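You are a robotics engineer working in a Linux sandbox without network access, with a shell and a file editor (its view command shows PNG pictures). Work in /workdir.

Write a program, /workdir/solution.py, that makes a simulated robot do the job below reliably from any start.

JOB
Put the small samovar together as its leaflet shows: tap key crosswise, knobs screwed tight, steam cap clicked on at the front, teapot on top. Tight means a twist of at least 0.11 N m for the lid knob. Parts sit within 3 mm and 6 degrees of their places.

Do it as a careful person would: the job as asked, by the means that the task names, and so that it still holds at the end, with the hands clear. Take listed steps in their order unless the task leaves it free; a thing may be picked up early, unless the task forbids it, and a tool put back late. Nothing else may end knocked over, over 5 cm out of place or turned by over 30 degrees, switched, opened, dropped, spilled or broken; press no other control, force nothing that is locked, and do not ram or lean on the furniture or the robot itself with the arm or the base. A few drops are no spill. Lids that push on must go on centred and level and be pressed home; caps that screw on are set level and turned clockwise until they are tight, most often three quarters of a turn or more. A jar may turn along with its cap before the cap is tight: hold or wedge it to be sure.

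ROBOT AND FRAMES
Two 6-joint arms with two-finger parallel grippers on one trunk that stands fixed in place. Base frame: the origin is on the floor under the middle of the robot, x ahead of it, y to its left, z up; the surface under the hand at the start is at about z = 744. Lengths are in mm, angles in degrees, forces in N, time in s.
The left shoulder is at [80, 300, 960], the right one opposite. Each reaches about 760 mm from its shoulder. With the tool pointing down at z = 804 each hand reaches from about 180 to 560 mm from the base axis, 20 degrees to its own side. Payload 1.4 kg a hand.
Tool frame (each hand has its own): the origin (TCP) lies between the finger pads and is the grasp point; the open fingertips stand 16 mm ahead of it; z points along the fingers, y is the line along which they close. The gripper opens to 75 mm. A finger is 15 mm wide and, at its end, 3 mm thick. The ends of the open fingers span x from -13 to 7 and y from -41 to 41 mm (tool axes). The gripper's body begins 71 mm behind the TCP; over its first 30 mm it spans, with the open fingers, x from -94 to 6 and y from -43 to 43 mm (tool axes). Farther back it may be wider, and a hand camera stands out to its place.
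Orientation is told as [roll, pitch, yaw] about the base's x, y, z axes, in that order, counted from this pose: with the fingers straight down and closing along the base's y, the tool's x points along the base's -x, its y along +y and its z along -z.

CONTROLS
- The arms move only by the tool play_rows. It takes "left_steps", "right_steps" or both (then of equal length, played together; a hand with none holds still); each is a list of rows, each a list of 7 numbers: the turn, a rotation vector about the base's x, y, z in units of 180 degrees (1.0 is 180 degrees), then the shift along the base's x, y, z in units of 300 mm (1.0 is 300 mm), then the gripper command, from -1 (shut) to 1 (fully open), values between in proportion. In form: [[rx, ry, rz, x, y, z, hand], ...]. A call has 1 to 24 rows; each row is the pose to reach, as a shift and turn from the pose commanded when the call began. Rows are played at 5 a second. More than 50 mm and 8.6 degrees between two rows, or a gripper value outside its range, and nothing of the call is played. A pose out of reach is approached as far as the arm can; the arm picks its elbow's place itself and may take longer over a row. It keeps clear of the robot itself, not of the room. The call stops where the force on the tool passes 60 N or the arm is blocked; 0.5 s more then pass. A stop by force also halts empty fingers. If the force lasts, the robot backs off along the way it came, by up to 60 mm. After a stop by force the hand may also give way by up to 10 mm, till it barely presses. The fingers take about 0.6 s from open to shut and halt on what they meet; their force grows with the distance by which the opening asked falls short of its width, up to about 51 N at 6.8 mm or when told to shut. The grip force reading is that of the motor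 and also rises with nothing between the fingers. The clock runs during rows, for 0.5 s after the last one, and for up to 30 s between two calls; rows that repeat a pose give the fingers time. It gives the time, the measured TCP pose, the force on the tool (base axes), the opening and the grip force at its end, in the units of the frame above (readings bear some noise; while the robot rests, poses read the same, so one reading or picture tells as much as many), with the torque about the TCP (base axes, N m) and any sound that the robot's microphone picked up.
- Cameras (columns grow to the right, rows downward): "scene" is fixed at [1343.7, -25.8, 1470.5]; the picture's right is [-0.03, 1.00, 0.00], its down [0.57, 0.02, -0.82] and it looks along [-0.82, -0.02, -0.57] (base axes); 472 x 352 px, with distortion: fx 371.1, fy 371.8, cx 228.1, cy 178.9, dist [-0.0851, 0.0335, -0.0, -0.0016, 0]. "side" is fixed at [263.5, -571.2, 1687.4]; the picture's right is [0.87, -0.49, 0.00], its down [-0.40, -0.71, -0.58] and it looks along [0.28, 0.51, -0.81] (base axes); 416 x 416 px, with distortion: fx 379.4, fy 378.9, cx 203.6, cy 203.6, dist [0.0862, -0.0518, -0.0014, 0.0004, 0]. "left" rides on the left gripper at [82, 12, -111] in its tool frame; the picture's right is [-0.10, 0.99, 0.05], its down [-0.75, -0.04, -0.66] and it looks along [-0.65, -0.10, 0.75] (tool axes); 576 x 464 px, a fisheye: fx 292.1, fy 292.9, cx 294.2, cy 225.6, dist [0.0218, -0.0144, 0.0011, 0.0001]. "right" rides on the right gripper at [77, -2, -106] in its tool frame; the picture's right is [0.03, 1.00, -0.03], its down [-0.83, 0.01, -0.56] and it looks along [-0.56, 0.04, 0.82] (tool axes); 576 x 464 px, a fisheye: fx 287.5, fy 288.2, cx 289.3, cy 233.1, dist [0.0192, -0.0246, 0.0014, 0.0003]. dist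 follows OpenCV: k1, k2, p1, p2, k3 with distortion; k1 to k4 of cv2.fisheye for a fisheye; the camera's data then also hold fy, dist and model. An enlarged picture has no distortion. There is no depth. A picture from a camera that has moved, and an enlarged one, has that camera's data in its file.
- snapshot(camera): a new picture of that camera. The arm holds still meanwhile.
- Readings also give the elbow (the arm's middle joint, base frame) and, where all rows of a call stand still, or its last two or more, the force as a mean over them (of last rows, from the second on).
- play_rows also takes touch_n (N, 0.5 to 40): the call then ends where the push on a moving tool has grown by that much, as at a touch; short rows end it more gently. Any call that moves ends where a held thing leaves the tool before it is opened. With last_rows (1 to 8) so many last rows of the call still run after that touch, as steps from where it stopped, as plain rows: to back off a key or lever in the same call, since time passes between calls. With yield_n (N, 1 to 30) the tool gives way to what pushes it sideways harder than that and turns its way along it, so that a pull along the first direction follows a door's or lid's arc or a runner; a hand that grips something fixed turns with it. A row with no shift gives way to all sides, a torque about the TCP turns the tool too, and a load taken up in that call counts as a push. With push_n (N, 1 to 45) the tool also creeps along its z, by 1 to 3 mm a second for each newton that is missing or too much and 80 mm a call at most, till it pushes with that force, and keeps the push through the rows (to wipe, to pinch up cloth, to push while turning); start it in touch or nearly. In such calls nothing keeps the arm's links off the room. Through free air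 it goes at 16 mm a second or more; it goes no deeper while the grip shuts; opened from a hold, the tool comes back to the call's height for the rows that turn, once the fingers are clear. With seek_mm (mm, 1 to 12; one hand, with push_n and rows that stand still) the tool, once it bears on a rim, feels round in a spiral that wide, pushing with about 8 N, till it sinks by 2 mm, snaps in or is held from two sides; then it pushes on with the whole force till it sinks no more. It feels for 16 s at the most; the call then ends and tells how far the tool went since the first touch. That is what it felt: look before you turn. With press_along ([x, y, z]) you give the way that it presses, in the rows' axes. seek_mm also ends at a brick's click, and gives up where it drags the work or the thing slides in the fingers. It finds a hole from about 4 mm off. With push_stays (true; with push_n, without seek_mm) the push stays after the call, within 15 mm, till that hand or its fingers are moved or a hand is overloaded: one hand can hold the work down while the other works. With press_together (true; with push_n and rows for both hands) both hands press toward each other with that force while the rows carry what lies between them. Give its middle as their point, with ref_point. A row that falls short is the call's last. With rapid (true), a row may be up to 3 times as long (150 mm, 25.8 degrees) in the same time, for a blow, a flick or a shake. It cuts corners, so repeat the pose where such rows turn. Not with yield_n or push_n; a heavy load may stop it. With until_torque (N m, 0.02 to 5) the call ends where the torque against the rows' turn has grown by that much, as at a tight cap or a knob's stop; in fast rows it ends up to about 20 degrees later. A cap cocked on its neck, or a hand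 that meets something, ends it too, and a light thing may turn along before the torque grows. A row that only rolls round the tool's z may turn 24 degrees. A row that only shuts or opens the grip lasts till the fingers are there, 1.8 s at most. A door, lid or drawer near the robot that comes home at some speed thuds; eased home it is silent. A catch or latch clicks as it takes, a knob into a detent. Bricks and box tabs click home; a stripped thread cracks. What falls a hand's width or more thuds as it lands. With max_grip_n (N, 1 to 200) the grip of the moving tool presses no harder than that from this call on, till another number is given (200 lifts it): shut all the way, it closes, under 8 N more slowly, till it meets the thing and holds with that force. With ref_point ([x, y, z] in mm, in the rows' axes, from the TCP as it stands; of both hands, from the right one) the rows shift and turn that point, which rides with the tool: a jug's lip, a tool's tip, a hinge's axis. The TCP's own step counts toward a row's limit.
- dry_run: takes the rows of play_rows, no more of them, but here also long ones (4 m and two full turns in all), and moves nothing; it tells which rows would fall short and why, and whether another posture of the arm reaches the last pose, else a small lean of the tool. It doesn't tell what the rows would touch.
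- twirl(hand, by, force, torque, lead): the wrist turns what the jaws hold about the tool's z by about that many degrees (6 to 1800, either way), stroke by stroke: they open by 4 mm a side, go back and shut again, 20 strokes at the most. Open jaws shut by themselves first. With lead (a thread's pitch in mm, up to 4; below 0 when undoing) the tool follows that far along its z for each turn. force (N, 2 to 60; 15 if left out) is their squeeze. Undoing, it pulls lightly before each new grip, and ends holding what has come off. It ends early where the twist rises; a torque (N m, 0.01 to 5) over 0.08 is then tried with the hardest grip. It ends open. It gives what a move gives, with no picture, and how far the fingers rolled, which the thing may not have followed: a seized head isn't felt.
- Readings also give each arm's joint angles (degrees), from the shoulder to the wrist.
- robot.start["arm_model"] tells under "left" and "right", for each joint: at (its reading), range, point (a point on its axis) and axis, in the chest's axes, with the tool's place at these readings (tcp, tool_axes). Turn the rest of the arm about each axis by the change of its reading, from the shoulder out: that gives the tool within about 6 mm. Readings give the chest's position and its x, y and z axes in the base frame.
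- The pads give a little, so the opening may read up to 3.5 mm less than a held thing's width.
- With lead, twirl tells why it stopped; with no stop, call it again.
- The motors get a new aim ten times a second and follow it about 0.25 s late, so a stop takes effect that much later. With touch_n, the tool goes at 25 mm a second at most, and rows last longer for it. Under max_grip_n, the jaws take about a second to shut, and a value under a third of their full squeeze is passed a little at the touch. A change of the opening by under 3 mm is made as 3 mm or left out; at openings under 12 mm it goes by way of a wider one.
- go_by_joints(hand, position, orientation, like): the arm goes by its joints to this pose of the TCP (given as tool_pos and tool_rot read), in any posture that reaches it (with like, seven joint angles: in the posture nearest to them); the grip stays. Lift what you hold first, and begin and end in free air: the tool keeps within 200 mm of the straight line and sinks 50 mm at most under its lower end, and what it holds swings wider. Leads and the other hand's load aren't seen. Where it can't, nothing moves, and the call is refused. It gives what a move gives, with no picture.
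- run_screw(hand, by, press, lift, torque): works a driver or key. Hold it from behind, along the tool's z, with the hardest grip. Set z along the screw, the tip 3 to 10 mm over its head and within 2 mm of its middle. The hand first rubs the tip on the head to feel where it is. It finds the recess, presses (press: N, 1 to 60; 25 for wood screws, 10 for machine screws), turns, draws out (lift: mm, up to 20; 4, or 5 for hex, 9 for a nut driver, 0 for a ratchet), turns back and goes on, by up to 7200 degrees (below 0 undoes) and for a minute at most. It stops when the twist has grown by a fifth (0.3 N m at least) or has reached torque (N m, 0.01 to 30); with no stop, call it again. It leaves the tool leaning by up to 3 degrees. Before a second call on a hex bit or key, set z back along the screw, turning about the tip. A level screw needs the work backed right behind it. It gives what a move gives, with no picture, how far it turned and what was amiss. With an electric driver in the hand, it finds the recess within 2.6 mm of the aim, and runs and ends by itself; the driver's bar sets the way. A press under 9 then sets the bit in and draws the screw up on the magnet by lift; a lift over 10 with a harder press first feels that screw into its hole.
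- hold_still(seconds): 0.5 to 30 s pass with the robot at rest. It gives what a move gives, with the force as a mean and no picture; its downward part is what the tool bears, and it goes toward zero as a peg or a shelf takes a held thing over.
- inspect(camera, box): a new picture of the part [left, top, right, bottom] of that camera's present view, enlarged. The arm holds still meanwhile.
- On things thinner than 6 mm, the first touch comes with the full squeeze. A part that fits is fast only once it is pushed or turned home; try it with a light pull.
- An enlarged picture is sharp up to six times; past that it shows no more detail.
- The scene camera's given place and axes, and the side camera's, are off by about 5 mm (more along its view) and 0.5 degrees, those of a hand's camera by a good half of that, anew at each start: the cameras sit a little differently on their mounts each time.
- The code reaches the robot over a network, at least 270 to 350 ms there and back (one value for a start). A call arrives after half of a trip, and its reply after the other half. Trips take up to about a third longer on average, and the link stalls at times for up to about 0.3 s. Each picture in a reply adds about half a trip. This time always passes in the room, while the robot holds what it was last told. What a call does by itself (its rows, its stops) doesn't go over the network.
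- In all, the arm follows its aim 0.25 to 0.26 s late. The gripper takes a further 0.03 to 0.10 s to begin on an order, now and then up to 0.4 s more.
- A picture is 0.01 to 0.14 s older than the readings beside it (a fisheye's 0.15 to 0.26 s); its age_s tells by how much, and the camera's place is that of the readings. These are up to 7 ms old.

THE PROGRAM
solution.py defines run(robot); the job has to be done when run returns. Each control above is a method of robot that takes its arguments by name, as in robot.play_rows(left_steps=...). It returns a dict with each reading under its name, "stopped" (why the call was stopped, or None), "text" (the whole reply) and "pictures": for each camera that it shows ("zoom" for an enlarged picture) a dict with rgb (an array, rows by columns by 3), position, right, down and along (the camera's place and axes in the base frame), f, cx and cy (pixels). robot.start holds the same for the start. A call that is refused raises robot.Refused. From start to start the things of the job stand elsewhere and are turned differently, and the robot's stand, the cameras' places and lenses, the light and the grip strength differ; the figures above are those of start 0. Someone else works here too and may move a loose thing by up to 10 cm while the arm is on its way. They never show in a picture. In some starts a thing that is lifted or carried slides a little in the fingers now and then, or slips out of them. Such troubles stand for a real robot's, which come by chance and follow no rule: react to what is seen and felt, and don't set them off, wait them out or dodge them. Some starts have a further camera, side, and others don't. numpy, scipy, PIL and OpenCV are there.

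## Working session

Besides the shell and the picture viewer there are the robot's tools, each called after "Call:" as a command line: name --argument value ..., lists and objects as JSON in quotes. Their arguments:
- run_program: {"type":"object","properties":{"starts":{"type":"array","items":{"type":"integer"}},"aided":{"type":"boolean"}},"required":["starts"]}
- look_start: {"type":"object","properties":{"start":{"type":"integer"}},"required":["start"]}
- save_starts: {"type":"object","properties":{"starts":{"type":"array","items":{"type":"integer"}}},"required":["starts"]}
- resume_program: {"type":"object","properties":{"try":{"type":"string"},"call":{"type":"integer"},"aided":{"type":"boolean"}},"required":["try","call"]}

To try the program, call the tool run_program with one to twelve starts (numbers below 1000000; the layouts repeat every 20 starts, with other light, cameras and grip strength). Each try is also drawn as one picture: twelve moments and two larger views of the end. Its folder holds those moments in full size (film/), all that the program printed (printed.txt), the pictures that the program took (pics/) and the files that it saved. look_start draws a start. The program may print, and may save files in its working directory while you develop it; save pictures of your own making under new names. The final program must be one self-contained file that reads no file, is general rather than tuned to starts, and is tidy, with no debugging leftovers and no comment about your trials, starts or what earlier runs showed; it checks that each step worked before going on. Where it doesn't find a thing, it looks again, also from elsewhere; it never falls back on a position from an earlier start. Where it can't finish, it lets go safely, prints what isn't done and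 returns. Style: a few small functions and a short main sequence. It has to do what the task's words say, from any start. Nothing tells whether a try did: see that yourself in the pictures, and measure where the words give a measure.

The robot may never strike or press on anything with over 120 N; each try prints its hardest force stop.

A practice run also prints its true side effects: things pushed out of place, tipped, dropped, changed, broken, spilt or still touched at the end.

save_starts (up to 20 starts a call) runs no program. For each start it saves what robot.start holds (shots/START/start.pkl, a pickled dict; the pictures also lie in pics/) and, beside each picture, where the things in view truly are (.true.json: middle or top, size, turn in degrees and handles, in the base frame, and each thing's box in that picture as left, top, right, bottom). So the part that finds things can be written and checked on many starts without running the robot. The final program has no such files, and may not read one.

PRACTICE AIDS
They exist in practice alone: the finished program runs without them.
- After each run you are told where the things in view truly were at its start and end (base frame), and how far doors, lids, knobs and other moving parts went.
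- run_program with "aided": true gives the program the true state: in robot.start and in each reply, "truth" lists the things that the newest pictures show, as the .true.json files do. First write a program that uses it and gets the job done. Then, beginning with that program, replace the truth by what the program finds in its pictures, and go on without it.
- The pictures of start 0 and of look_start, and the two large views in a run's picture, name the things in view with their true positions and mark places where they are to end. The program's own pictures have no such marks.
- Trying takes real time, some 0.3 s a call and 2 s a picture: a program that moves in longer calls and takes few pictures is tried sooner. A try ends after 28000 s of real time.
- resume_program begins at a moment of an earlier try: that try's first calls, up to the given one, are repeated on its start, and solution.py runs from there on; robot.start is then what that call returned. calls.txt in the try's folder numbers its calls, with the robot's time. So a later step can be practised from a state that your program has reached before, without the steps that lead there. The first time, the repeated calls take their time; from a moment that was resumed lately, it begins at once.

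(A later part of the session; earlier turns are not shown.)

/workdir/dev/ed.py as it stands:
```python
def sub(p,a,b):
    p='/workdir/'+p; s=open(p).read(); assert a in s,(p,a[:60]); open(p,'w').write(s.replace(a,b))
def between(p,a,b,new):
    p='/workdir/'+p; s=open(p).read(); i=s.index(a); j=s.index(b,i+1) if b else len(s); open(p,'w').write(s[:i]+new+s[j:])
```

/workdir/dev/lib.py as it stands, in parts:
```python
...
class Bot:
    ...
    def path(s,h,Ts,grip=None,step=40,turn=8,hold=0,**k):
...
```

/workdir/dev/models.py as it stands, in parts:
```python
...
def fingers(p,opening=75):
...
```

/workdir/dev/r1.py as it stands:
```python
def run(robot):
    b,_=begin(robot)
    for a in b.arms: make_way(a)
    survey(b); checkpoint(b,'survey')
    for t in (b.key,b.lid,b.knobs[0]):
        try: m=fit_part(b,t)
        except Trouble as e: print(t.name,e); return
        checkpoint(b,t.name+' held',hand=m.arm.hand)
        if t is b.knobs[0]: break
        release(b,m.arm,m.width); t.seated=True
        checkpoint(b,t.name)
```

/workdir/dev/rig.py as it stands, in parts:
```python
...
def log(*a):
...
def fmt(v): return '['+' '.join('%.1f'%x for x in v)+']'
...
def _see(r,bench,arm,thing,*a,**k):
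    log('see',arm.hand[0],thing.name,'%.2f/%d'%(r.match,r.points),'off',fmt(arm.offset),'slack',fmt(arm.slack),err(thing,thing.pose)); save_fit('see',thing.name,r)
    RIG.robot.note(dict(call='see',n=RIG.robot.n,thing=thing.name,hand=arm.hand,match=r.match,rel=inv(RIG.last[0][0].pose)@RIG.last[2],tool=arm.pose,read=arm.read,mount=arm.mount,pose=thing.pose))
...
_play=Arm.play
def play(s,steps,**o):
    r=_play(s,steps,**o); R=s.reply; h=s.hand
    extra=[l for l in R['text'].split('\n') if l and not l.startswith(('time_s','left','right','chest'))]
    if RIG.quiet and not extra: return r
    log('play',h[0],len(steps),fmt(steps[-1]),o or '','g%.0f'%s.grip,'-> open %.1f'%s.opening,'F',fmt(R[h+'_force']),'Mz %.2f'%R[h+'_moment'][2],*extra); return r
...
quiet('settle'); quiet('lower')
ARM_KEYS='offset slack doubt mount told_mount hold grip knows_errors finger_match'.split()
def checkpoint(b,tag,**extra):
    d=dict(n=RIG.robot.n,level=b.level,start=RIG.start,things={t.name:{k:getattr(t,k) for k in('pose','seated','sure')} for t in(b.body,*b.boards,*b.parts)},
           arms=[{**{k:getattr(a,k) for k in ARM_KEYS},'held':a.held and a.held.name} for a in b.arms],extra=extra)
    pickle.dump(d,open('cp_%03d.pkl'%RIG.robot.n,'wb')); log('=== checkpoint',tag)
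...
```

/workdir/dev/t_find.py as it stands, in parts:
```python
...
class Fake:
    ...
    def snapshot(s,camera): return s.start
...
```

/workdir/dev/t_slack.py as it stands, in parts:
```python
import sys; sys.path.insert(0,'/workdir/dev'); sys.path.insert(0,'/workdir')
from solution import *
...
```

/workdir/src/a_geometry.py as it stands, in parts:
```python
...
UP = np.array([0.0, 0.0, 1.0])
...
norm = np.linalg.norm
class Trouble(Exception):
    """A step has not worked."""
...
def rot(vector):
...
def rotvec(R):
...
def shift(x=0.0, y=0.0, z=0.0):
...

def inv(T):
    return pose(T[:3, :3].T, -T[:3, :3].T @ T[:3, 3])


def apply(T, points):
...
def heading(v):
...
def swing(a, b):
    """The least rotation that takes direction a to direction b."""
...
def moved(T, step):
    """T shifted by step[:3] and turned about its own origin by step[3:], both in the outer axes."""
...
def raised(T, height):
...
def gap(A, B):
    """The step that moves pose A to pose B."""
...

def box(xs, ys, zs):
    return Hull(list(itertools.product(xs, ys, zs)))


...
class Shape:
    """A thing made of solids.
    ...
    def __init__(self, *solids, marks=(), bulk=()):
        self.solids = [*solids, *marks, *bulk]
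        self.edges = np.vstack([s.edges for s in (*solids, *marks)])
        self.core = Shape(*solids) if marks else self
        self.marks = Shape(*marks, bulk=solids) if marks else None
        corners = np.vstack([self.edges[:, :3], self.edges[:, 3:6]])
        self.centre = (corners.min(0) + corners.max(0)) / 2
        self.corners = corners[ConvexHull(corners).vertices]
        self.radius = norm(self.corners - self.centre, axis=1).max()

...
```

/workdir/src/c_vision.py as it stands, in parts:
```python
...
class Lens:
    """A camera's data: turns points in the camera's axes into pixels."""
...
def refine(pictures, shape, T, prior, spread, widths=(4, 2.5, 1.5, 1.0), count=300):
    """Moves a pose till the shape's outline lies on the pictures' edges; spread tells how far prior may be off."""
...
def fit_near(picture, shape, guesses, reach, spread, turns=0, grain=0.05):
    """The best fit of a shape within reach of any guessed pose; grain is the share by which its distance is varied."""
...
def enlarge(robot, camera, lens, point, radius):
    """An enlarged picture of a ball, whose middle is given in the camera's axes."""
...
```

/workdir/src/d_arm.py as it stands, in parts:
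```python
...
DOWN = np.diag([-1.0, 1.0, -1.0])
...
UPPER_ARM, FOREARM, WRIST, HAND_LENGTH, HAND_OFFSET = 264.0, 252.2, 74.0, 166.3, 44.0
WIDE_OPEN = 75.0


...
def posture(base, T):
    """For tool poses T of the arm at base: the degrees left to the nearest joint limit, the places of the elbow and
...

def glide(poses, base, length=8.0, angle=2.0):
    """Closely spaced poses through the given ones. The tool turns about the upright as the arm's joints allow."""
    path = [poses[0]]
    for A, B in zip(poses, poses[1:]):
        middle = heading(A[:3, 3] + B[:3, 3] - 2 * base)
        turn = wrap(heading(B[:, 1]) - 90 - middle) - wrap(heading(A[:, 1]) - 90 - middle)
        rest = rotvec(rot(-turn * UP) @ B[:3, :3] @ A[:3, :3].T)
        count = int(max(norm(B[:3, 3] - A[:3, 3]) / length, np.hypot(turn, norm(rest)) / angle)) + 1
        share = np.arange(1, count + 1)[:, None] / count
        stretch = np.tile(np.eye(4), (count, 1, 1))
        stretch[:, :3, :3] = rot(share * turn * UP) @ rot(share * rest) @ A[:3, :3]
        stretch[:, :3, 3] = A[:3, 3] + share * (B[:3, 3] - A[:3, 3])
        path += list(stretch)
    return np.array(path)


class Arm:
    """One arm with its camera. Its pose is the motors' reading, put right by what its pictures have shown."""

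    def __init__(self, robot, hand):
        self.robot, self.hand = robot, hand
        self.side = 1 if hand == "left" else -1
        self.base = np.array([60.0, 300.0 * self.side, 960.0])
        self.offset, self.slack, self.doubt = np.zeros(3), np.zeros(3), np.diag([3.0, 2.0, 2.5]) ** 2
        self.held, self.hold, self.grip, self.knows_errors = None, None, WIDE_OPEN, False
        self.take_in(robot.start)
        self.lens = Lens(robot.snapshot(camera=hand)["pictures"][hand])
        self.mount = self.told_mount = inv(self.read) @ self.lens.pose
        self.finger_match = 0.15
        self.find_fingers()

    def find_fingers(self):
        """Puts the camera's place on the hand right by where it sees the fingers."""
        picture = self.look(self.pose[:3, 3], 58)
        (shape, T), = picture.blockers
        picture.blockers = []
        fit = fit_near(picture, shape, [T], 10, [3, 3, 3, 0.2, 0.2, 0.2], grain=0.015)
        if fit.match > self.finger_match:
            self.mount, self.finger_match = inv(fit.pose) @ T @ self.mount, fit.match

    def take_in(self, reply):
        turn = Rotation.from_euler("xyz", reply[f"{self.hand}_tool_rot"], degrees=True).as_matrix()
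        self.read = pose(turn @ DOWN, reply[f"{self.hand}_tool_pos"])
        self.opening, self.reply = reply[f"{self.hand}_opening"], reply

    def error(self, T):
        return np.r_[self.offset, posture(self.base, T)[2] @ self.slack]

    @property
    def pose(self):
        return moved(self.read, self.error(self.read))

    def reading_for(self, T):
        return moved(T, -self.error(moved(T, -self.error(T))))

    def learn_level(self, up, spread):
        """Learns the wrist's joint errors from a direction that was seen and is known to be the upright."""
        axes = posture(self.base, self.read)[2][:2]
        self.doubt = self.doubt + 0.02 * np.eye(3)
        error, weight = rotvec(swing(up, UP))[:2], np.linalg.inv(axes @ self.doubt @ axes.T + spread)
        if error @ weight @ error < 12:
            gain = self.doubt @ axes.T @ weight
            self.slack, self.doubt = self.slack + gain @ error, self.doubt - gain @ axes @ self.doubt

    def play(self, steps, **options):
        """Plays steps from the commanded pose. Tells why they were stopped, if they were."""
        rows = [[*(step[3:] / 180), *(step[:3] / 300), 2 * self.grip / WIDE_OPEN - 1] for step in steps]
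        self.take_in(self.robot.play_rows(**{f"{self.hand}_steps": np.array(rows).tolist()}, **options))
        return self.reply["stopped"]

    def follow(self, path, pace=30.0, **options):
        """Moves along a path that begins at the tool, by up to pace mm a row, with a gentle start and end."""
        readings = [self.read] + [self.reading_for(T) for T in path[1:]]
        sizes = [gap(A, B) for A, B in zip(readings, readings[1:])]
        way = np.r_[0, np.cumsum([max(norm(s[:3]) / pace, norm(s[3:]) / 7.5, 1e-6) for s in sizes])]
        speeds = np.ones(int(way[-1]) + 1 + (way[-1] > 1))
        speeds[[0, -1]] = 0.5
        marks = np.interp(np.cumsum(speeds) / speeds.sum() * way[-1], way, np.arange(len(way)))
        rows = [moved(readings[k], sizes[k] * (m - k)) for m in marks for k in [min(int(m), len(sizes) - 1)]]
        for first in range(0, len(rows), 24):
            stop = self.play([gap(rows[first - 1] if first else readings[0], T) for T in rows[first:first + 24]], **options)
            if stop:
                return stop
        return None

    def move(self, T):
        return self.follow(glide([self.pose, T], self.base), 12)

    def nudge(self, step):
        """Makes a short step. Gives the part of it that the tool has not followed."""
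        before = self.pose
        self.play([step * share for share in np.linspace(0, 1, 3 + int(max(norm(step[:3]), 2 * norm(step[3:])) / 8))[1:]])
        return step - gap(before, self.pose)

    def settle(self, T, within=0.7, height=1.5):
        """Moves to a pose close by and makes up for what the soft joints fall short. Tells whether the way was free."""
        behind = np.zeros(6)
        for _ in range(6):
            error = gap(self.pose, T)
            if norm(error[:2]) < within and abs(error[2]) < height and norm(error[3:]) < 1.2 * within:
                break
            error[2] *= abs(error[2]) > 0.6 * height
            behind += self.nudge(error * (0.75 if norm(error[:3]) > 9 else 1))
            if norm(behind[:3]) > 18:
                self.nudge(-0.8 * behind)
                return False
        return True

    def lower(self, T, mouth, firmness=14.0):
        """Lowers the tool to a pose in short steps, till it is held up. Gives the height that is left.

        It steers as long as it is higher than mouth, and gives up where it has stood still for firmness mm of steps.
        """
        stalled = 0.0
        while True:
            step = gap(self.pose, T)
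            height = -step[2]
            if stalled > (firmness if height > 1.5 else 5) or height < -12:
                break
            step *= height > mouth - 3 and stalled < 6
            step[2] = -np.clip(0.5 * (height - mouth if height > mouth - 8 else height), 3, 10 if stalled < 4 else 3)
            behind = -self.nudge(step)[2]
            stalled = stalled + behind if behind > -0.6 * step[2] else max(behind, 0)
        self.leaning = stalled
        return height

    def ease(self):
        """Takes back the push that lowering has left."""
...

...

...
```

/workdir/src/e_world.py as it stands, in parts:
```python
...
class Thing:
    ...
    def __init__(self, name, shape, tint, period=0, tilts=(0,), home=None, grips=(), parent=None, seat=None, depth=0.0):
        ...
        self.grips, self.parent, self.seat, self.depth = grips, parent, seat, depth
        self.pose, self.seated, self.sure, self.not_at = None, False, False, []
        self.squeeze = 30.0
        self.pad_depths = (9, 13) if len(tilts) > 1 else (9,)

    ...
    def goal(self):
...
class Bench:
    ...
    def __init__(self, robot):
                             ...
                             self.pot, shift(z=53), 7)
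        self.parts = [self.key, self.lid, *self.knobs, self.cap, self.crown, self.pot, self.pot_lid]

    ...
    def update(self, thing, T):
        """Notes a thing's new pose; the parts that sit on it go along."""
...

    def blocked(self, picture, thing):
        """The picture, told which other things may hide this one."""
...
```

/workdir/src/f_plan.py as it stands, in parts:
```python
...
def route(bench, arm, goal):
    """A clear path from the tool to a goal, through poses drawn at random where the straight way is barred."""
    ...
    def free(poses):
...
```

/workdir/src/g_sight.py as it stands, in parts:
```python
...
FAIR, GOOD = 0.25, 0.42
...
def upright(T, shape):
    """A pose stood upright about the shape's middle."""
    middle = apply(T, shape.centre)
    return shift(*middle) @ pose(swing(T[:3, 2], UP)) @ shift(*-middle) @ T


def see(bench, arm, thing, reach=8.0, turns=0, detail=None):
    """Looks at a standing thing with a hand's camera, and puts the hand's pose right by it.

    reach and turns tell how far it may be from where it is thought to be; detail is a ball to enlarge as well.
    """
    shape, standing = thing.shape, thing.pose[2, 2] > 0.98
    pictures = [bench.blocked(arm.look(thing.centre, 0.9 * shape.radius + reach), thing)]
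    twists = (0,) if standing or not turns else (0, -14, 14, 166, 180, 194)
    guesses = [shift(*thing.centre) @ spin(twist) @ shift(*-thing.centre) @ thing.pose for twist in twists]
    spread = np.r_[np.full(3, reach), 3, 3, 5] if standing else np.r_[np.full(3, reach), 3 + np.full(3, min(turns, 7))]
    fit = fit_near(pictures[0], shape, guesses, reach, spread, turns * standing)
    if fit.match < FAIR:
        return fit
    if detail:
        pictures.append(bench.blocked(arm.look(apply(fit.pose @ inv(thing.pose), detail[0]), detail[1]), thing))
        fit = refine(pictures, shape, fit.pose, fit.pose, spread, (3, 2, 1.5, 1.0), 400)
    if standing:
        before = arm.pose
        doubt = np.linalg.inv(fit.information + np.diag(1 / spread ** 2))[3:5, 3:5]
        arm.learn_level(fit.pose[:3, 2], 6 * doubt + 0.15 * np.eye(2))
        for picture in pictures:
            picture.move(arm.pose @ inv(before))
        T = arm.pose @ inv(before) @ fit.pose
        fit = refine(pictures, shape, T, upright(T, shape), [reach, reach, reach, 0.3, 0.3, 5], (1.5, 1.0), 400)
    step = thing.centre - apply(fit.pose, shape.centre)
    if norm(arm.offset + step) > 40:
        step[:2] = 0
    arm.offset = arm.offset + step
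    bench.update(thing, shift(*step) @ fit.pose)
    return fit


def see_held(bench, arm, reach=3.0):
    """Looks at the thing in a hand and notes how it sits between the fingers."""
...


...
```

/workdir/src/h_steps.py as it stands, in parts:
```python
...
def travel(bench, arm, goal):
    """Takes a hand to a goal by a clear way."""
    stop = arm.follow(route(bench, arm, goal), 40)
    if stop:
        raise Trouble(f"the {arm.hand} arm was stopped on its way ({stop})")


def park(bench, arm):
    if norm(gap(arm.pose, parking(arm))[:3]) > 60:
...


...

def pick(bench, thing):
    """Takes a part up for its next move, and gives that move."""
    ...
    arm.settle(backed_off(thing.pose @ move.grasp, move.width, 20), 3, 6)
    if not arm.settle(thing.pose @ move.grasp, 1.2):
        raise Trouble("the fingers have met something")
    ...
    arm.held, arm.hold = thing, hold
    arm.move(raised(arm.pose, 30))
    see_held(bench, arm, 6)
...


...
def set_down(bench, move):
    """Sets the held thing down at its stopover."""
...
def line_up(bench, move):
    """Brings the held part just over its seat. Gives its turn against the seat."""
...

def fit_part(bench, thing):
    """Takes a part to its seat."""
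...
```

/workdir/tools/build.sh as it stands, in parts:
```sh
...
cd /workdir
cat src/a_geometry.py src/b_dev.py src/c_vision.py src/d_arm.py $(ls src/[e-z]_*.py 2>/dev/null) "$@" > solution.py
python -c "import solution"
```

```bash
cd /workdir && cp -r src /tmp/src_old && cat > /tmp/e.py <<'E'
import sys; sys.path.insert(0,'/workdir/dev')
from ed import *
A='src/a_geometry.py'; D='src/d_arm.py'
sub(A,'''def inv(T):''','''def about(point, vector):
    """The turn by a rotation vector about a point."""
    R = rot(vector)
    return pose(R, point - R @ point)


def inv(T):''')
sub(A,'''def box(xs''','''class Placed:
    """A solid at another pose."""

    def __init__(self, solid, T):
        self.solid, self.back, self.centre, self.radius = solid, inv(T), apply(T, solid.centre), solid.radius
        a, b, first, second, flags = np.split(solid.edges, [3, 6, 9, 12], axis=1)
        self.edges = np.c_[apply(T, a), apply(T, b), first @ T[:3, :3].T, second @ T[:3, :3].T, flags]

    def distance(self, points):
        return self.solid.distance(apply(self.back, points))


def box(xs''')
sub(A,'''        self.solids = [*solids, *marks, *bulk]
''','''        self.solids, self.plain, self.marked = [*solids, *marks, *bulk], solids, marks
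''')
sub(A,'''Shape(*solids) if marks else self
        self.marks = Shape(*marks, bulk=solids)''','''Shape(*solids, bulk=bulk) if marks else self
        self.marks = Shape(*marks, bulk=(*solids, *bulk))''')
sub(D,'''WIDE_OPEN = 75.0
''','''STIFFNESS = np.radians([80, 80, 80, 10, 10, 10]) * 1000  # N mm per degree
WIDE_OPEN = 75.0
''')
sub(D,'''def glide(''','''def joint_axes(base, T):
    """A point on each joint's axis, and the axes, from the shoulder out."""
    _, (elbow, wrist, hinge), axes = posture(base, T)
    across, pin, z = axes.T
    points = [base, base + 20 * np.cross(across, UP), elbow, wrist, hinge, hinge]
    return np.array(points), np.array([UP, across, across, across, pin, z])


def bent(base, T, angles):
    """A tool pose after the joints have turned on by some angles."""
    for point, axis, angle in reversed(list(zip(*joint_axes(base, T), angles))):
        T = about(point, angle * axis) @ T
    return T


def glide(''')
between(D,'class Arm:',None,'''class Arm:
    """One arm with its camera. Its pose is the motors' reading, put right by what its pictures have shown."""

    def __init__(self, robot, hand):
        self.robot, self.hand = robot, hand
        self.side = 1 if hand == "left" else -1
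        self.shoulder = np.array([60.0, 300.0 * self.side, 960.0])
        self.offset, self.slack, self.doubt = np.zeros(3), np.zeros(6), np.diag([0, 0.8, 0.8, 2.5, 2, 2.5]) ** 2
        self.held, self.hold, self.width, self.grip, self.knows_errors = None, None, 0.0, WIDE_OPEN, False
        self.take_in(robot.start)
        self.aim = self.read
        self.lens = Lens(robot.snapshot(camera=hand)["pictures"][hand])
        self.mount = self.told_mount = inv(self.read) @ self.lens.pose
        self.finger_match = 0.15
        self.find_fingers()

    def find_fingers(self):
        """Puts the camera's place on the hand right by where it sees the fingers."""
        picture = self.look(self.pose[:3, 3], 58)
        (shape, T), = picture.blockers
        picture.blockers = []
        fit = fit_near(picture, shape, [T], 10, [3, 3, 3, 0.2, 0.2, 0.2], grain=0.015)
        if fit.match > self.finger_match:
            self.mount, self.finger_match = inv(fit.pose) @ T @ self.mount, fit.match

    def take_in(self, reply):
        turn = Rotation.from_euler("xyz", reply[f"{self.hand}_tool_rot"], degrees=True).as_matrix()
        self.read = pose(turn @ DOWN, reply[f"{self.hand}_tool_pos"])
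        self.opening, self.reply = reply[f"{self.hand}_opening"], reply

    @property
    def base(self):
        return self.shoulder + self.offset

    @property
    def pose(self):
        return shift(*self.offset) @ bent(self.shoulder, self.read, self.slack)

    def aim_for(self, T, push=None):
        """The pose to command, so that the soft joints bring the tool to T and push the held thing with a force."""
        angles = -self.slack
        if push is not None:
            points, axes = joint_axes(self.base, T)
            angles = angles + (np.cross((T @ self.hold)[:3, 3] - points, push) * axes).sum(1) / STIFFNESS
        return shift(*-self.offset) @ bent(self.base, T, angles)

    @property
    def effort(self):
        """The force and the torque about the held thing (N and N mm) with which the motors pull toward their aim."""
        points, axes = joint_axes(self.shoulder, self.read)
        lag = np.zeros(6)
        for _ in range(3):
            motions = np.c_[np.radians(np.cross(axes, self.read[:3, 3] - points)), axes]
            lag += np.linalg.solve(motions.T, gap(bent(self.shoulder, self.read, lag), self.aim))
        return np.linalg.solve(np.c_[np.cross(axes, (self.read @ self.hold)[:3, 3] - points), axes], lag * STIFFNESS)

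    def learn_level(self, up, spread):
        """Learns the joints' errors from a direction that was seen and is known to be the upright."""
        axes, before = joint_axes(self.shoulder, self.read)[1].T[:2], self.pose
        self.doubt = self.doubt + np.diag([0, 0, 0, 0.02, 0.02, 0.02])
        error, weight = rotvec(swing(up, UP))[:2], np.linalg.inv(axes @ self.doubt @ axes.T + spread)
        if error @ weight @ error < 12:
            gain = self.doubt @ axes.T @ weight
            self.slack, self.doubt = self.slack + gain @ error, self.doubt - gain @ axes @ self.doubt
            self.offset = self.offset - gap(before, self.pose)[:3]

    def play(self, aims, **options):
        """Commands poses, one to a row."""
        steps = np.array([gap(self.aim, T) for T in aims])
        rows = np.c_[steps[:, 3:] / 180, steps[:, :3] / 300, np.full(len(aims), 2 * self.grip / WIDE_OPEN - 1)]
        self.take_in(self.robot.play_rows(**{f"{self.hand}_steps": rows.tolist()}, **options))
        self.aim = self.read if self.reply["stopped"] else aims[-1]
        if self.held and self.opening < 0.4 * self.width:
            self.held.pose, self.held = self.pose @ self.hold, None
            raise Trouble("it has slipped out of the fingers")
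        if self.reply["stopped"]:
            raise Trouble(f"the {self.hand} arm was stopped ({self.reply['stopped']})")

    def follow(self, path, pace=30.0, push=None):
        """Moves along a path that begins at the tool, by up to pace mm a row, with a gentle start and end."""
        aims = [self.aim] + [self.aim_for(T, push) for T in path[1:]]
        sizes = [gap(A, B) for A, B in zip(aims, aims[1:])]
        way = np.r_[0, np.cumsum([max(norm(s[:3]) / pace, norm(s[3:]) / min(0.6 * pace, 7.5), 1e-6) for s in sizes])]
        speeds = np.ones(int(way[-1]) + 1 + (way[-1] > 1))
        speeds[[0, -1]] = 0.5
        marks = np.interp(np.cumsum(speeds) / speeds.sum() * way[-1], way, np.arange(len(way)))
        rows = [moved(aims[k], sizes[k] * (m - k)) for m in marks for k in [min(int(m), len(sizes) - 1)]]
        for first in range(0, len(rows), 22):
            self.play(rows[first:first + 22])

    def move(self, T):
        self.follow(glide([self.pose, T], self.base), 12)

    def nudge(self, step):
        """Makes a short step. Gives the part of it that the tool has not followed."""
        before, count = self.pose, 3 + int(max(norm(step[:3]), 2 * norm(step[3:])) / 8)
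        self.play([moved(self.aim, step * share) for share in np.linspace(0, 1, count)[1:]])
        return step - gap(before, self.pose)

    def ease(self):
        """Takes back any push."""
        self.move(self.pose)

    def settle(self, T, within=0.7, height=1.5):
        """Moves to a pose close by and makes up for what the soft joints fall short. Tells whether the way was free."""
        behind = np.zeros(6)
        for _ in range(6):
            error = gap(self.pose, T)
            if norm(error[:2]) < within and abs(error[2]) < height and norm(error[3:]) < 1.2 * within:
                break
            error[2] *= abs(error[2]) > 0.6 * height
            behind += self.nudge(error * (0.75 if norm(error[:3]) > 9 else 1))
            if norm(behind[:3]) > 18:
                self.ease()
                return False
        return True

    def lower(self, T, mouth, firmness=12.0):
        """Lowers the tool to a pose in short steps, till it is held up. Gives the height that is left.

        It steers as long as it is higher than mouth, and gives up where it has stood still for firmness mm of steps.
        """
        stalled = 0.0
        while True:
            step = gap(self.pose, T)
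            height = -step[2]
            if stalled > (firmness if height > 1.5 else 4) or height < -12:
                return height
            step *= height > mouth - 3 and stalled < 6
            step[2] = -np.clip(0.5 * (height - mouth if height > mouth - 8 else height), 3, 10 if stalled < 4 else 3)
            behind = -self.nudge(step)[2]
            stalled = stalled + behind if behind > -0.6 * step[2] else max(behind, 0)

    def set_grip(self, opening, **options):
        before, self.grip = self.grip, float(np.clip(opening, 0, WIDE_OPEN))
        if options or self.grip != before:
            self.play([self.aim], **options)

    def look(self, point, radius):
        """An enlarged picture of a ball, which knows where the camera and the fingers are."""
        picture = enlarge(self.robot, self.hand, self.lens, apply(inv(self.pose @ self.mount), point), radius)
        self.read = picture.pose @ inv(self.told_mount)
        picture.pose = self.pose @ self.mount
        picture.blockers = [(fingers(round(self.opening)), self.pose)]
        return picture
''')
W='src/e_world.py'
between(W,'    def blocked(',None,'''    def stack(self, thing):
        """The other things that make up the samovar, if this one is part of it."""
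        members = [self.body] + [part for part in self.parts if part.seated]
        return [t for t in self.standing([thing]) if t in members and thing in members]

    def figure(self, thing):
        """The shape of a thing with all that it is joined to. The flat lid shows together with its neighbours."""
        plain, marks, bulk = list(thing.shape.plain), list(thing.shape.marked), []
        for other in self.stack(thing):
            for solid in other.shape.solids:
                shown = thing is self.lid and solid in other.shape.plain
                group = plain if shown and other is self.body else marks if shown and other.done and other.parent is thing else bulk
                group.append(Placed(solid, inv(thing.pose) @ other.pose))
        shape = Shape(*plain, marks=marks, bulk=bulk)
        for whole, own in ((shape, thing.shape), (shape.core, thing.shape.core)):
            whole.centre, whole.radius = own.centre, own.radius
        return shape

    def blocked(self, picture, thing):
        """The picture, told which loose things may hide this one."""
        view = copy.copy(picture)
        view.blockers = picture.blockers + [(a.held.shape, a.pose @ a.hold) for a in self.arms if a.held not in (None, thing)]
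        view.riders = len(view.blockers)
        view.blockers += [(t.shape, t.pose) for t in self.standing([thing, *self.boards, *self.stack(thing)])]
        return view
''')
sub(W,'self.pose, self.seated, self.sure, self.not_at = None, False, False, []','self.pose, self.seated, self.done, self.sure, self.not_at = None, False, False, False, []')
G='src/g_sight.py'
sub(G,'''    middle = apply(T, shape.centre)
    return shift(*middle) @ pose(swing(T[:3, 2], UP)) @ shift(*-middle) @ T
''','''    return about(apply(T, shape.centre), rotvec(swing(T[:3, 2], UP))) @ T
''')
between(G,'def see(bench','def see_held(','''def see(bench, arm, thing, reach=8.0, turns=0, detail=None):
    """Looks at a standing thing with a hand's camera, and puts the hand's pose right by it.

    reach and turns tell how far it may be from where it is thought to be; detail is a ball to enlarge as well.
    """
    shape, standing = bench.figure(thing), thing.pose[2, 2] > 0.98
    pictures = [bench.blocked(arm.look(thing.centre, 0.9 * shape.radius + reach), thing)]
    twists = (0,) if standing or not turns else (0, -14, 14, 166, 180, 194)
    guesses = [about(thing.centre, twist * UP) @ thing.pose for twist in twists]
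    spread = np.r_[np.full(3, reach), 3, 3, 5] if standing else np.r_[np.full(3, reach), 3 + np.full(3, min(turns, 7))]
    fit, before = fit_near(pictures[0], shape, guesses, reach, spread, turns * standing), arm.pose
    if fit.match < FAIR:
        return fit
    if detail:
        pictures.append(bench.blocked(arm.look(apply(fit.pose @ inv(thing.pose), detail[0]), detail[1]), thing))
        fit = refine(pictures, shape, fit.pose, fit.pose, spread, (3, 2, 1.5, 1.0), 400)
    if standing:
        doubt = np.linalg.inv(fit.information + np.diag(1 / spread ** 2))[3:5, 3:5]
        arm.learn_level(fit.pose[:3, 2], 6 * doubt + 0.15 * np.eye(2))
        for picture in pictures:
            picture.move(arm.pose @ inv(before))
        T = arm.pose @ inv(before) @ fit.pose
        fit = refine(pictures, shape, T, upright(T, shape), [reach, reach, reach, 0.3, 0.3, 5], (1.5, 1.0), 400)
    step = apply(thing.pose, shape.core.centre) - apply(fit.pose, shape.core.centre)
    if norm(arm.offset + step) > 40:
        step[:2] = 0
    arm.offset = arm.offset + step
    bench.update(thing, shift(*step) @ fit.pose)
    return fit


''')
H='src/h_steps.py'
between(H,'    stop = arm.follow(route','def park(','''    arm.follow(route(bench, arm, goal), 40)


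''')
between(H,'    if not arm.settle(thing.pose @ move.grasp, 1.2)','    arm.move(raised(arm.pose, 30))','''    take_hold(arm, thing, thing.pose @ move.grasp, move.width)
''')
sub(H,'def pick(','''def take_hold(arm, thing, tool, width):
    """Shuts the fingers on a thing, at a tool pose close by."""
    if not arm.settle(tool, 1.2):
        raise Trouble("the fingers have met something")
    hold = inv(arm.pose) @ thing.pose
    arm.set_grip(0, max_grip_n=thing.squeeze)
    if abs(arm.opening + 1.5 - width) > 3.5:
        raise Trouble("the fingers have missed it")
    arm.held, arm.hold, arm.width = thing, hold, width


def pick(''')
between(H,'def fit_part(',None,'''def insert(bench, move):
    """Lowers the held part into its seat, as far as it goes without force."""
    arm, thing = move.arm, move.arm.held
    for attempt in range(5):
        turn = line_up(bench, move)
        aside = shift(*(rot(120 * attempt * UP) @ [1.2 * (attempt > 1), 0, 0]))
        left = arm.lower(aside @ raised(thing.goal @ turn, thing.rest) @ inv(arm.hold), thing.depth - thing.rest)
        arm.ease()
        if left < 2.5:
            return
        arm.move(raised(arm.pose, thing.depth - thing.rest - left + 12))
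    raise Trouble("it does not go into its seat")


def fit_part(bench, thing):
    """Takes a part to its seat."""
    for _ in range(4):
        move = pick(bench, thing)
        if move.stopover is None:
            break
        set_down(bench, move)
    insert(bench, move)
    see_held(bench, move.arm)
    see(bench, move.arm, thing.parent)
    return move
''')
sub(W,'''        self.squeeze = 30.0
''','''        self.squeeze, self.rest = 30.0, 0.0
''')
sub(W,'''        self.parts = [self.key''','''        for small in (*self.knobs, self.cap):
            small.squeeze, small.rest = 200.0, 3.75
        self.parts = [self.key''')
R='dev/rig.py'
sub(R,'''def play(s,steps,**o):
    r=_play(s,steps,**o); R=s.reply; h=s.hand
''','''def play(s,aims,**o):
    steps=[gap(s.aim,T) for T in aims]
    try: r=_play(s,aims,**o)
    except Trouble as e: log('TROUBLE',e,s.reply['stopped']); raise
    R=s.reply; h=s.hand
''')
sub(R,"fmt(arm.slack)","fmt(arm.slack[2:])")
sub(R,"'offset slack doubt mount told_mount hold grip","'aim width offset slack doubt mount told_mount hold grip")
sub(R,"('pose','seated','sure')","('pose','seated','sure','done')")
sub('dev/r1.py',"t.seated=True","t.seated=t.done=True; t.pose=pose(rot(heading(t.pose[:,0])*UP),t.goal[:3,3])")
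E
python /tmp/e.py && tools/build.sh dev/rig.py dev/r1.py
```

```text
(no output)
```

Call:
run_program --starts '[14,3,8]' --aided true

```text
start 14: the program ran to its end; ended at 248 s after 181 calls; force stops 0; side effects: sv knob1 is still touched; picture: runs/018_start14/film.png
truly, at the start (base frame, mm): small samovar middle [388.0, -85.0, 835.0], turned -98.0 degrees; tap key middle [297.0, 127.0, 774.0], turned 140.0 degrees; small samovar lid middle [453.0, 208.0, 761.0], turned -144.0 degrees; samovar crown middle [494.0, -296.0, 764.0], turned 6.0 degrees; spotted teapot middle [377.0, -339.0, 775.0], turned 174.0 degrees; spotted teapot lid middle [490.0, -439.0, 760.0], turned -6.0 degrees; lid knob middle [287.0, 247.0, 762.0], turned -36.0 degrees; lid knob middle [295.0, 173.0, 762.0], turned -72.0 degrees; steam cap middle [279.0, -309.0, 754.0], turned 153.0 degrees; samovar lid board middle [376.0, 189.0, 751.0], turned -85.0 degrees; teapot board middle [373.0, -370.0, 742.0], turned -85.0 degrees
truly, at the end (base frame, mm): small samovar middle [390.0, -85.0, 835.0], turned -98.0 degrees; tap key middle [320.0, -76.0, 830.0], turned 83.0 degrees; small samovar lid middle [423.0, -89.0, 897.0], turned -98.0 degrees; samovar crown middle [494.0, -296.0, 764.0], turned 6.0 degrees; spotted teapot middle [377.0, -339.0, 775.0], turned 174.0 degrees; spotted teapot lid middle [490.0, -439.0, 760.0], turned -6.0 degrees; lid knob middle [287.0, 247.0, 762.0], turned -36.0 degrees; lid knob middle [430.0, -37.0, 915.0], turned -73.0 degrees; steam cap middle [279.0, -309.0, 754.0], turned 153.0 degrees; samovar lid board middle [376.0, 189.0, 751.0], turned -85.0 degrees; teapot board middle [373.0, -370.0, 742.0],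 turned -85.0 degrees; samovar leaflet middle [761.0, -319.0, 868.0], turned -86.0 degrees

start 3: the program ran to its end; ended at 155 s after 115 calls; force stops 0; side effects: none; picture: runs/018_start3/film.png
truly, at the start (base frame, mm): small samovar middle [460.0, 107.0, 837.0], turned -90.0 degrees; tap key middle [342.0, 247.0, 775.0], turned 42.0 degrees; small samovar lid middle [443.0, 376.0, 762.0], turned 47.0 degrees; samovar crown middle [597.0, -61.0, 765.0], turned -136.0 degrees; spotted teapot middle [470.0, -164.0, 776.0], turned -134.0 degrees; spotted teapot lid middle [567.0, -158.0, 761.0], turned -170.0 degrees; lid knob middle [254.0, 389.0, 758.0], turned -162.0 degrees; lid knob middle [323.0, 341.0, 764.0], turned -162.0 degrees; steam cap middle [387.0, -127.0, 756.0], turned -36.0 degrees; teapot board middle [490.0, -147.0, 743.0], turned -79.0 degrees; orange t-shirt middle [613.0, -417.0, 769.0], its own corners (two of the hem, then the upper outer ends) [[632.0, -494.0, 739.0], [610.0, -424.0, 739.0], [701.0, -351.0, 739.0], [547.0, -485.0, 739.0]], the middle of its top edge [620.0, -330.0, 742.0], 21% lying open; samovar lid board middle [395.0, 349.0, 752.0], turned -81.0 degrees
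truly, at the end (base frame, mm): small samovar middle [412.0, 195.0, 837.0], turned -81.0 degrees; tap key middle [343.0, 184.0, 832.0], turned 101.0 degrees; small samovar lid middle [444.0, 200.0, 899.0], turned -88.0 degrees; samovar crown middle [597.0, -61.0, 765.0], turned -136.0 degrees; spotted teapot middle [470.0, -164.0, 776.0], turned -134.0 degrees; spotted teapot lid middle [567.0, -158.0, 761.0], turned -170.0 degrees; lid knob middle [253.0, 392.0, 758.0], turned 110.0 degrees; lid knob middle [323.0, 344.0, 764.0], turned -162.0 degrees; steam cap middle [387.0, -127.0, 756.0], turned -36.0 degrees; samovar lid board middle [395.0, 353.0, 752.0], turned -81.0 degrees; teapot board middle [490.0, -147.0, 743.0], turned -79.0 degrees
lid knob 1 the left arm was stopped (stopped in row 9 (left hand): the held thing left the tool; the commanded pose is now the measured one)

start 8: the program ran to its end; ended at 245 s after 172 calls; force stops 0; side effects: sv knob0 is still touched; picture: runs/018_start8/film.png
truly, at the start (base frame, mm): small samovar middle [459.0, -144.0, 830.0], turned -79.0 degrees; tap key middle [332.0, 97.0, 768.0], turned 34.0 degrees; small samovar lid middle [500.0, 194.0, 755.0], turned 166.0 degrees; samovar crown middle [500.0, -348.0, 758.0], turned -93.0 degrees; spotted teapot middle [376.0, -357.0, 769.0], turned 16.0 degrees; spotted teapot lid middle [497.0, -424.0, 754.0], turned 83.0 degrees; lid knob middle [364.0, 253.0, 757.0], turned 129.0 degrees; lid knob middle [358.0, 165.0, 751.0], turned 8.0 degrees; steam cap middle [328.0, -279.0, 749.0], turned -76.0 degrees; samovar lid board middle [439.0, 178.0, 745.0], turned -94.0 degrees; teapot board middle [379.0, -358.0, 736.0], turned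 -107.0 degrees
truly, at the end (base frame, mm): small samovar middle [459.0, -144.0, 830.0], turned -79.0 degrees; tap key middle [391.0, -157.0, 825.0], turned -79.0 degrees; small samovar lid middle [492.0, -137.0, 891.0], turned -81.0 degrees; samovar crown middle [500.0, -348.0, 758.0], turned -93.0 degrees; spotted teapot middle [376.0, -357.0, 769.0], turned 16.0 degrees; spotted teapot lid middle [497.0, -424.0, 754.0], turned 83.0 degrees; lid knob middle [483.0, -85.0, 910.0], turned 145.0 degrees; lid knob middle [358.0, 167.0, 751.0], turned 97.0 degrees; steam cap middle [328.0, -279.0, 749.0], turned -76.0 degrees; samovar lid board middle [439.0, 178.0, 745.0], turned -94.0 degrees; teapot board middle [379.0, -358.0, 736.0], turned -107.0 degrees; samovar leaflet middle [751.0, -405.0, 863.0], turned -101.0 degrees
```

```bash
cd /workdir; grep -v "play\|settle" runs/018_start3/trace.txt | cut -c1-170 | tail -n +12
```

```text
 17  === checkpoint survey
 17  plan tap key left lean 25.0 w 33.0 cost 0.3 
 19  see l samovar 0.52/430 off [-12.9 1.7 1.8] slack [-0.1 -1.3 -1.2 0.5] err[-4.2 -0.9 10.0] yaw-2 tilt0/0
 21  see l samovar 0.50/440 off [-12.7 -3.6 2.8] slack [-0.1 -0.7 -1.9 -1.0] err[-4.2 -1.9 9.9] yaw-0 tilt0/0
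 24  see l tap key 0.51/512 off [-13.0 -2.0 4.4] slack [-0.1 -0.6 -1.9 -1.1] err[-6.1 -0.1 4.8] yaw-0 tilt0/0
 24  plan tap key left lean 25.0 w 33.0 cost 0.3 
 26  see l tap key 0.46/527 off [-12.4 -1.5 4.1] slack [-0.1 -0.6 -1.9 -1.2] err[-6.1 -0.1 4.8] yaw-0 tilt0/0
 31  held tap key 0.46/503 hold [3.9 -0.1 22.2] axis [-42.9 0.3 -90.3] to goal [-141.1 -52.9 -29.5 0.1 0.8 -48.1]
 33  held tap key 0.41/503 hold [4.0 -0.1 22.3] axis [-43.2 0.3 -90.2] to goal [-0.1 -1.6 50.0 -0.2 0.2 0.1]
 35  see l samovar 0.45/624 off [-12.2 -3.8 2.4] slack [-0.1 -0.7 -2.2 -1.5] err[-4.3 -2.0 10.1] yaw0 tilt0/0
 38  held tap key 0.47/504 hold [3.9 -0.2 22.2] axis [-42.4 1.2 -90.6] to goal [-0.5 -0.6 27.5 -0.2 -0.0 -0.3]
 40  see l samovar 0.44/591 off [-13.8 -5.8 2.8] slack [-0.1 -0.7 -2.3 -1.5] err[-4.3 -2.2 10.0] yaw0 tilt0/0
 47  lower l x7 left [-3.2 2.0 -19.3 0.4 0.9 -0.1] F [0.9 -1.7 7.4] 19.3
 51  held tap key 0.43/504 hold [3.9 -0.2 22.2] axis [-42.3 0.9 -90.6] to goal [-1.9 -1.5 45.8 0.3 0.3 0.2]
 53  see l samovar 0.44/637 off [-13.2 -5.8 2.3] slack [-0.1 -0.7 -2.4 -1.6] err[-4.3 -2.2 10.0] yaw0 tilt0/0
 57  held tap key 0.47/504 hold [3.9 -0.3 22.2] axis [-42.4 1.3 -90.6] to goal [-0.7 -1.0 27.5 -0.3 0.3 -0.0]
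 59  see l samovar 0.46/575 off [-13.9 -6.3 2.5] slack [-0.1 -0.7 -2.4 -1.6] err[-4.3 -2.3 10.0] yaw1 tilt0/0
 70  lower l x11 left [-0.4 1.3 0.8 0.3 0.1 0.0] F [1.6 -1.8 7.1] -0.8
 72  held tap key 0.45/437 hold [3.8 -0.1 22.2] axis [-42.6 0.9 -90.4] to goal [1.2 0.3 -0.3 -0.1 0.1 0.2]
 73  see l samovar 0.51/238 off [-13.6 -4.8 3.2] slack [-0.1 -0.7 -2.4 -1.6] err[-4.3 -2.2 10.0] yaw0 tilt0/0
 73  === checkpoint tap key held
 75  === checkpoint tap key
 75  plan lid left lean 25.0 w 49.0 cost 2.8 
 78  see l lid 0.58/448 off [-7.7 -8.7 2.8] slack [-0.1 -0.8 -2.3 -1.5] err[-4.8 -0.0 5.3] yaw-1 tilt0/0
 78  plan lid left lean 25.0 w 49.0 cost 2.6 
 80  see l lid 0.62/439 off [-8.1 -8.4 3.5] slack [-0.1 -0.9 -2.1 -1.4] err[-4.8 -0.0 5.3] yaw-0 tilt0/0
 86  held lid 0.65/408 hold [2.3 -0.1 16.6] axis [-42.0 0.1 -90.7] to goal [-269.9 -53.3 -114.6 0.2 1.5 136.3]
 88  held lid 0.63/404 hold [2.7 -0.0 19.9] axis [-41.2 0.0 -91.1] to goal [-1.1 -3.4 67.4 0.4 1.8 -0.1]
 90  see l samovar 0.44/282 off [-12.6 -3.5 3.3] slack [-0.1 -0.8 -2.2 -1.4] err[-4.3 -2.1 10.0] yaw0 tilt0/0
 93  held lid 0.64/404 hold [2.7 -0.1 19.9] axis [-41.2 0.1 -91.1] to goal [-0.1 0.4 64.9 -0.3 -0.2 -0.0]
 95  see l samovar 0.41/285 off [-12.0 -4.0 3.1] slack [-0.1 -0.7 -2.3 -1.6] err[-4.2 -2.2 9.9] yaw0 tilt0/0
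108  lower l x13 left [0.6 -0.6 -1.5 0.3 0.3 0.1] F [3.8 -0.6 2.0] 1.5
110  held lid 0.31/343 hold [3.7 -0.0 19.8] axis [-39.2 0.0 -92.0] to goal [-1.2 -1.5 0.8 -1.3 -1.2 -0.6]
111  see l samovar 0.38/288 off [-12.7 -4.4 3.4] slack [-0.1 -0.8 -2.2 -1.5] err[-4.3 -2.3 10.0] yaw0 tilt0/0
111  === checkpoint lid held
113  === checkpoint lid
113  plan lid knob 1 left lean 20.0 w 22.6 cost 0.0 
115  TROUBLE the left arm was stopped (stopped in row 9 (left hand): the held thing left the tool; the commanded pose is now the measured one) stopped in row 9 (left hand
```

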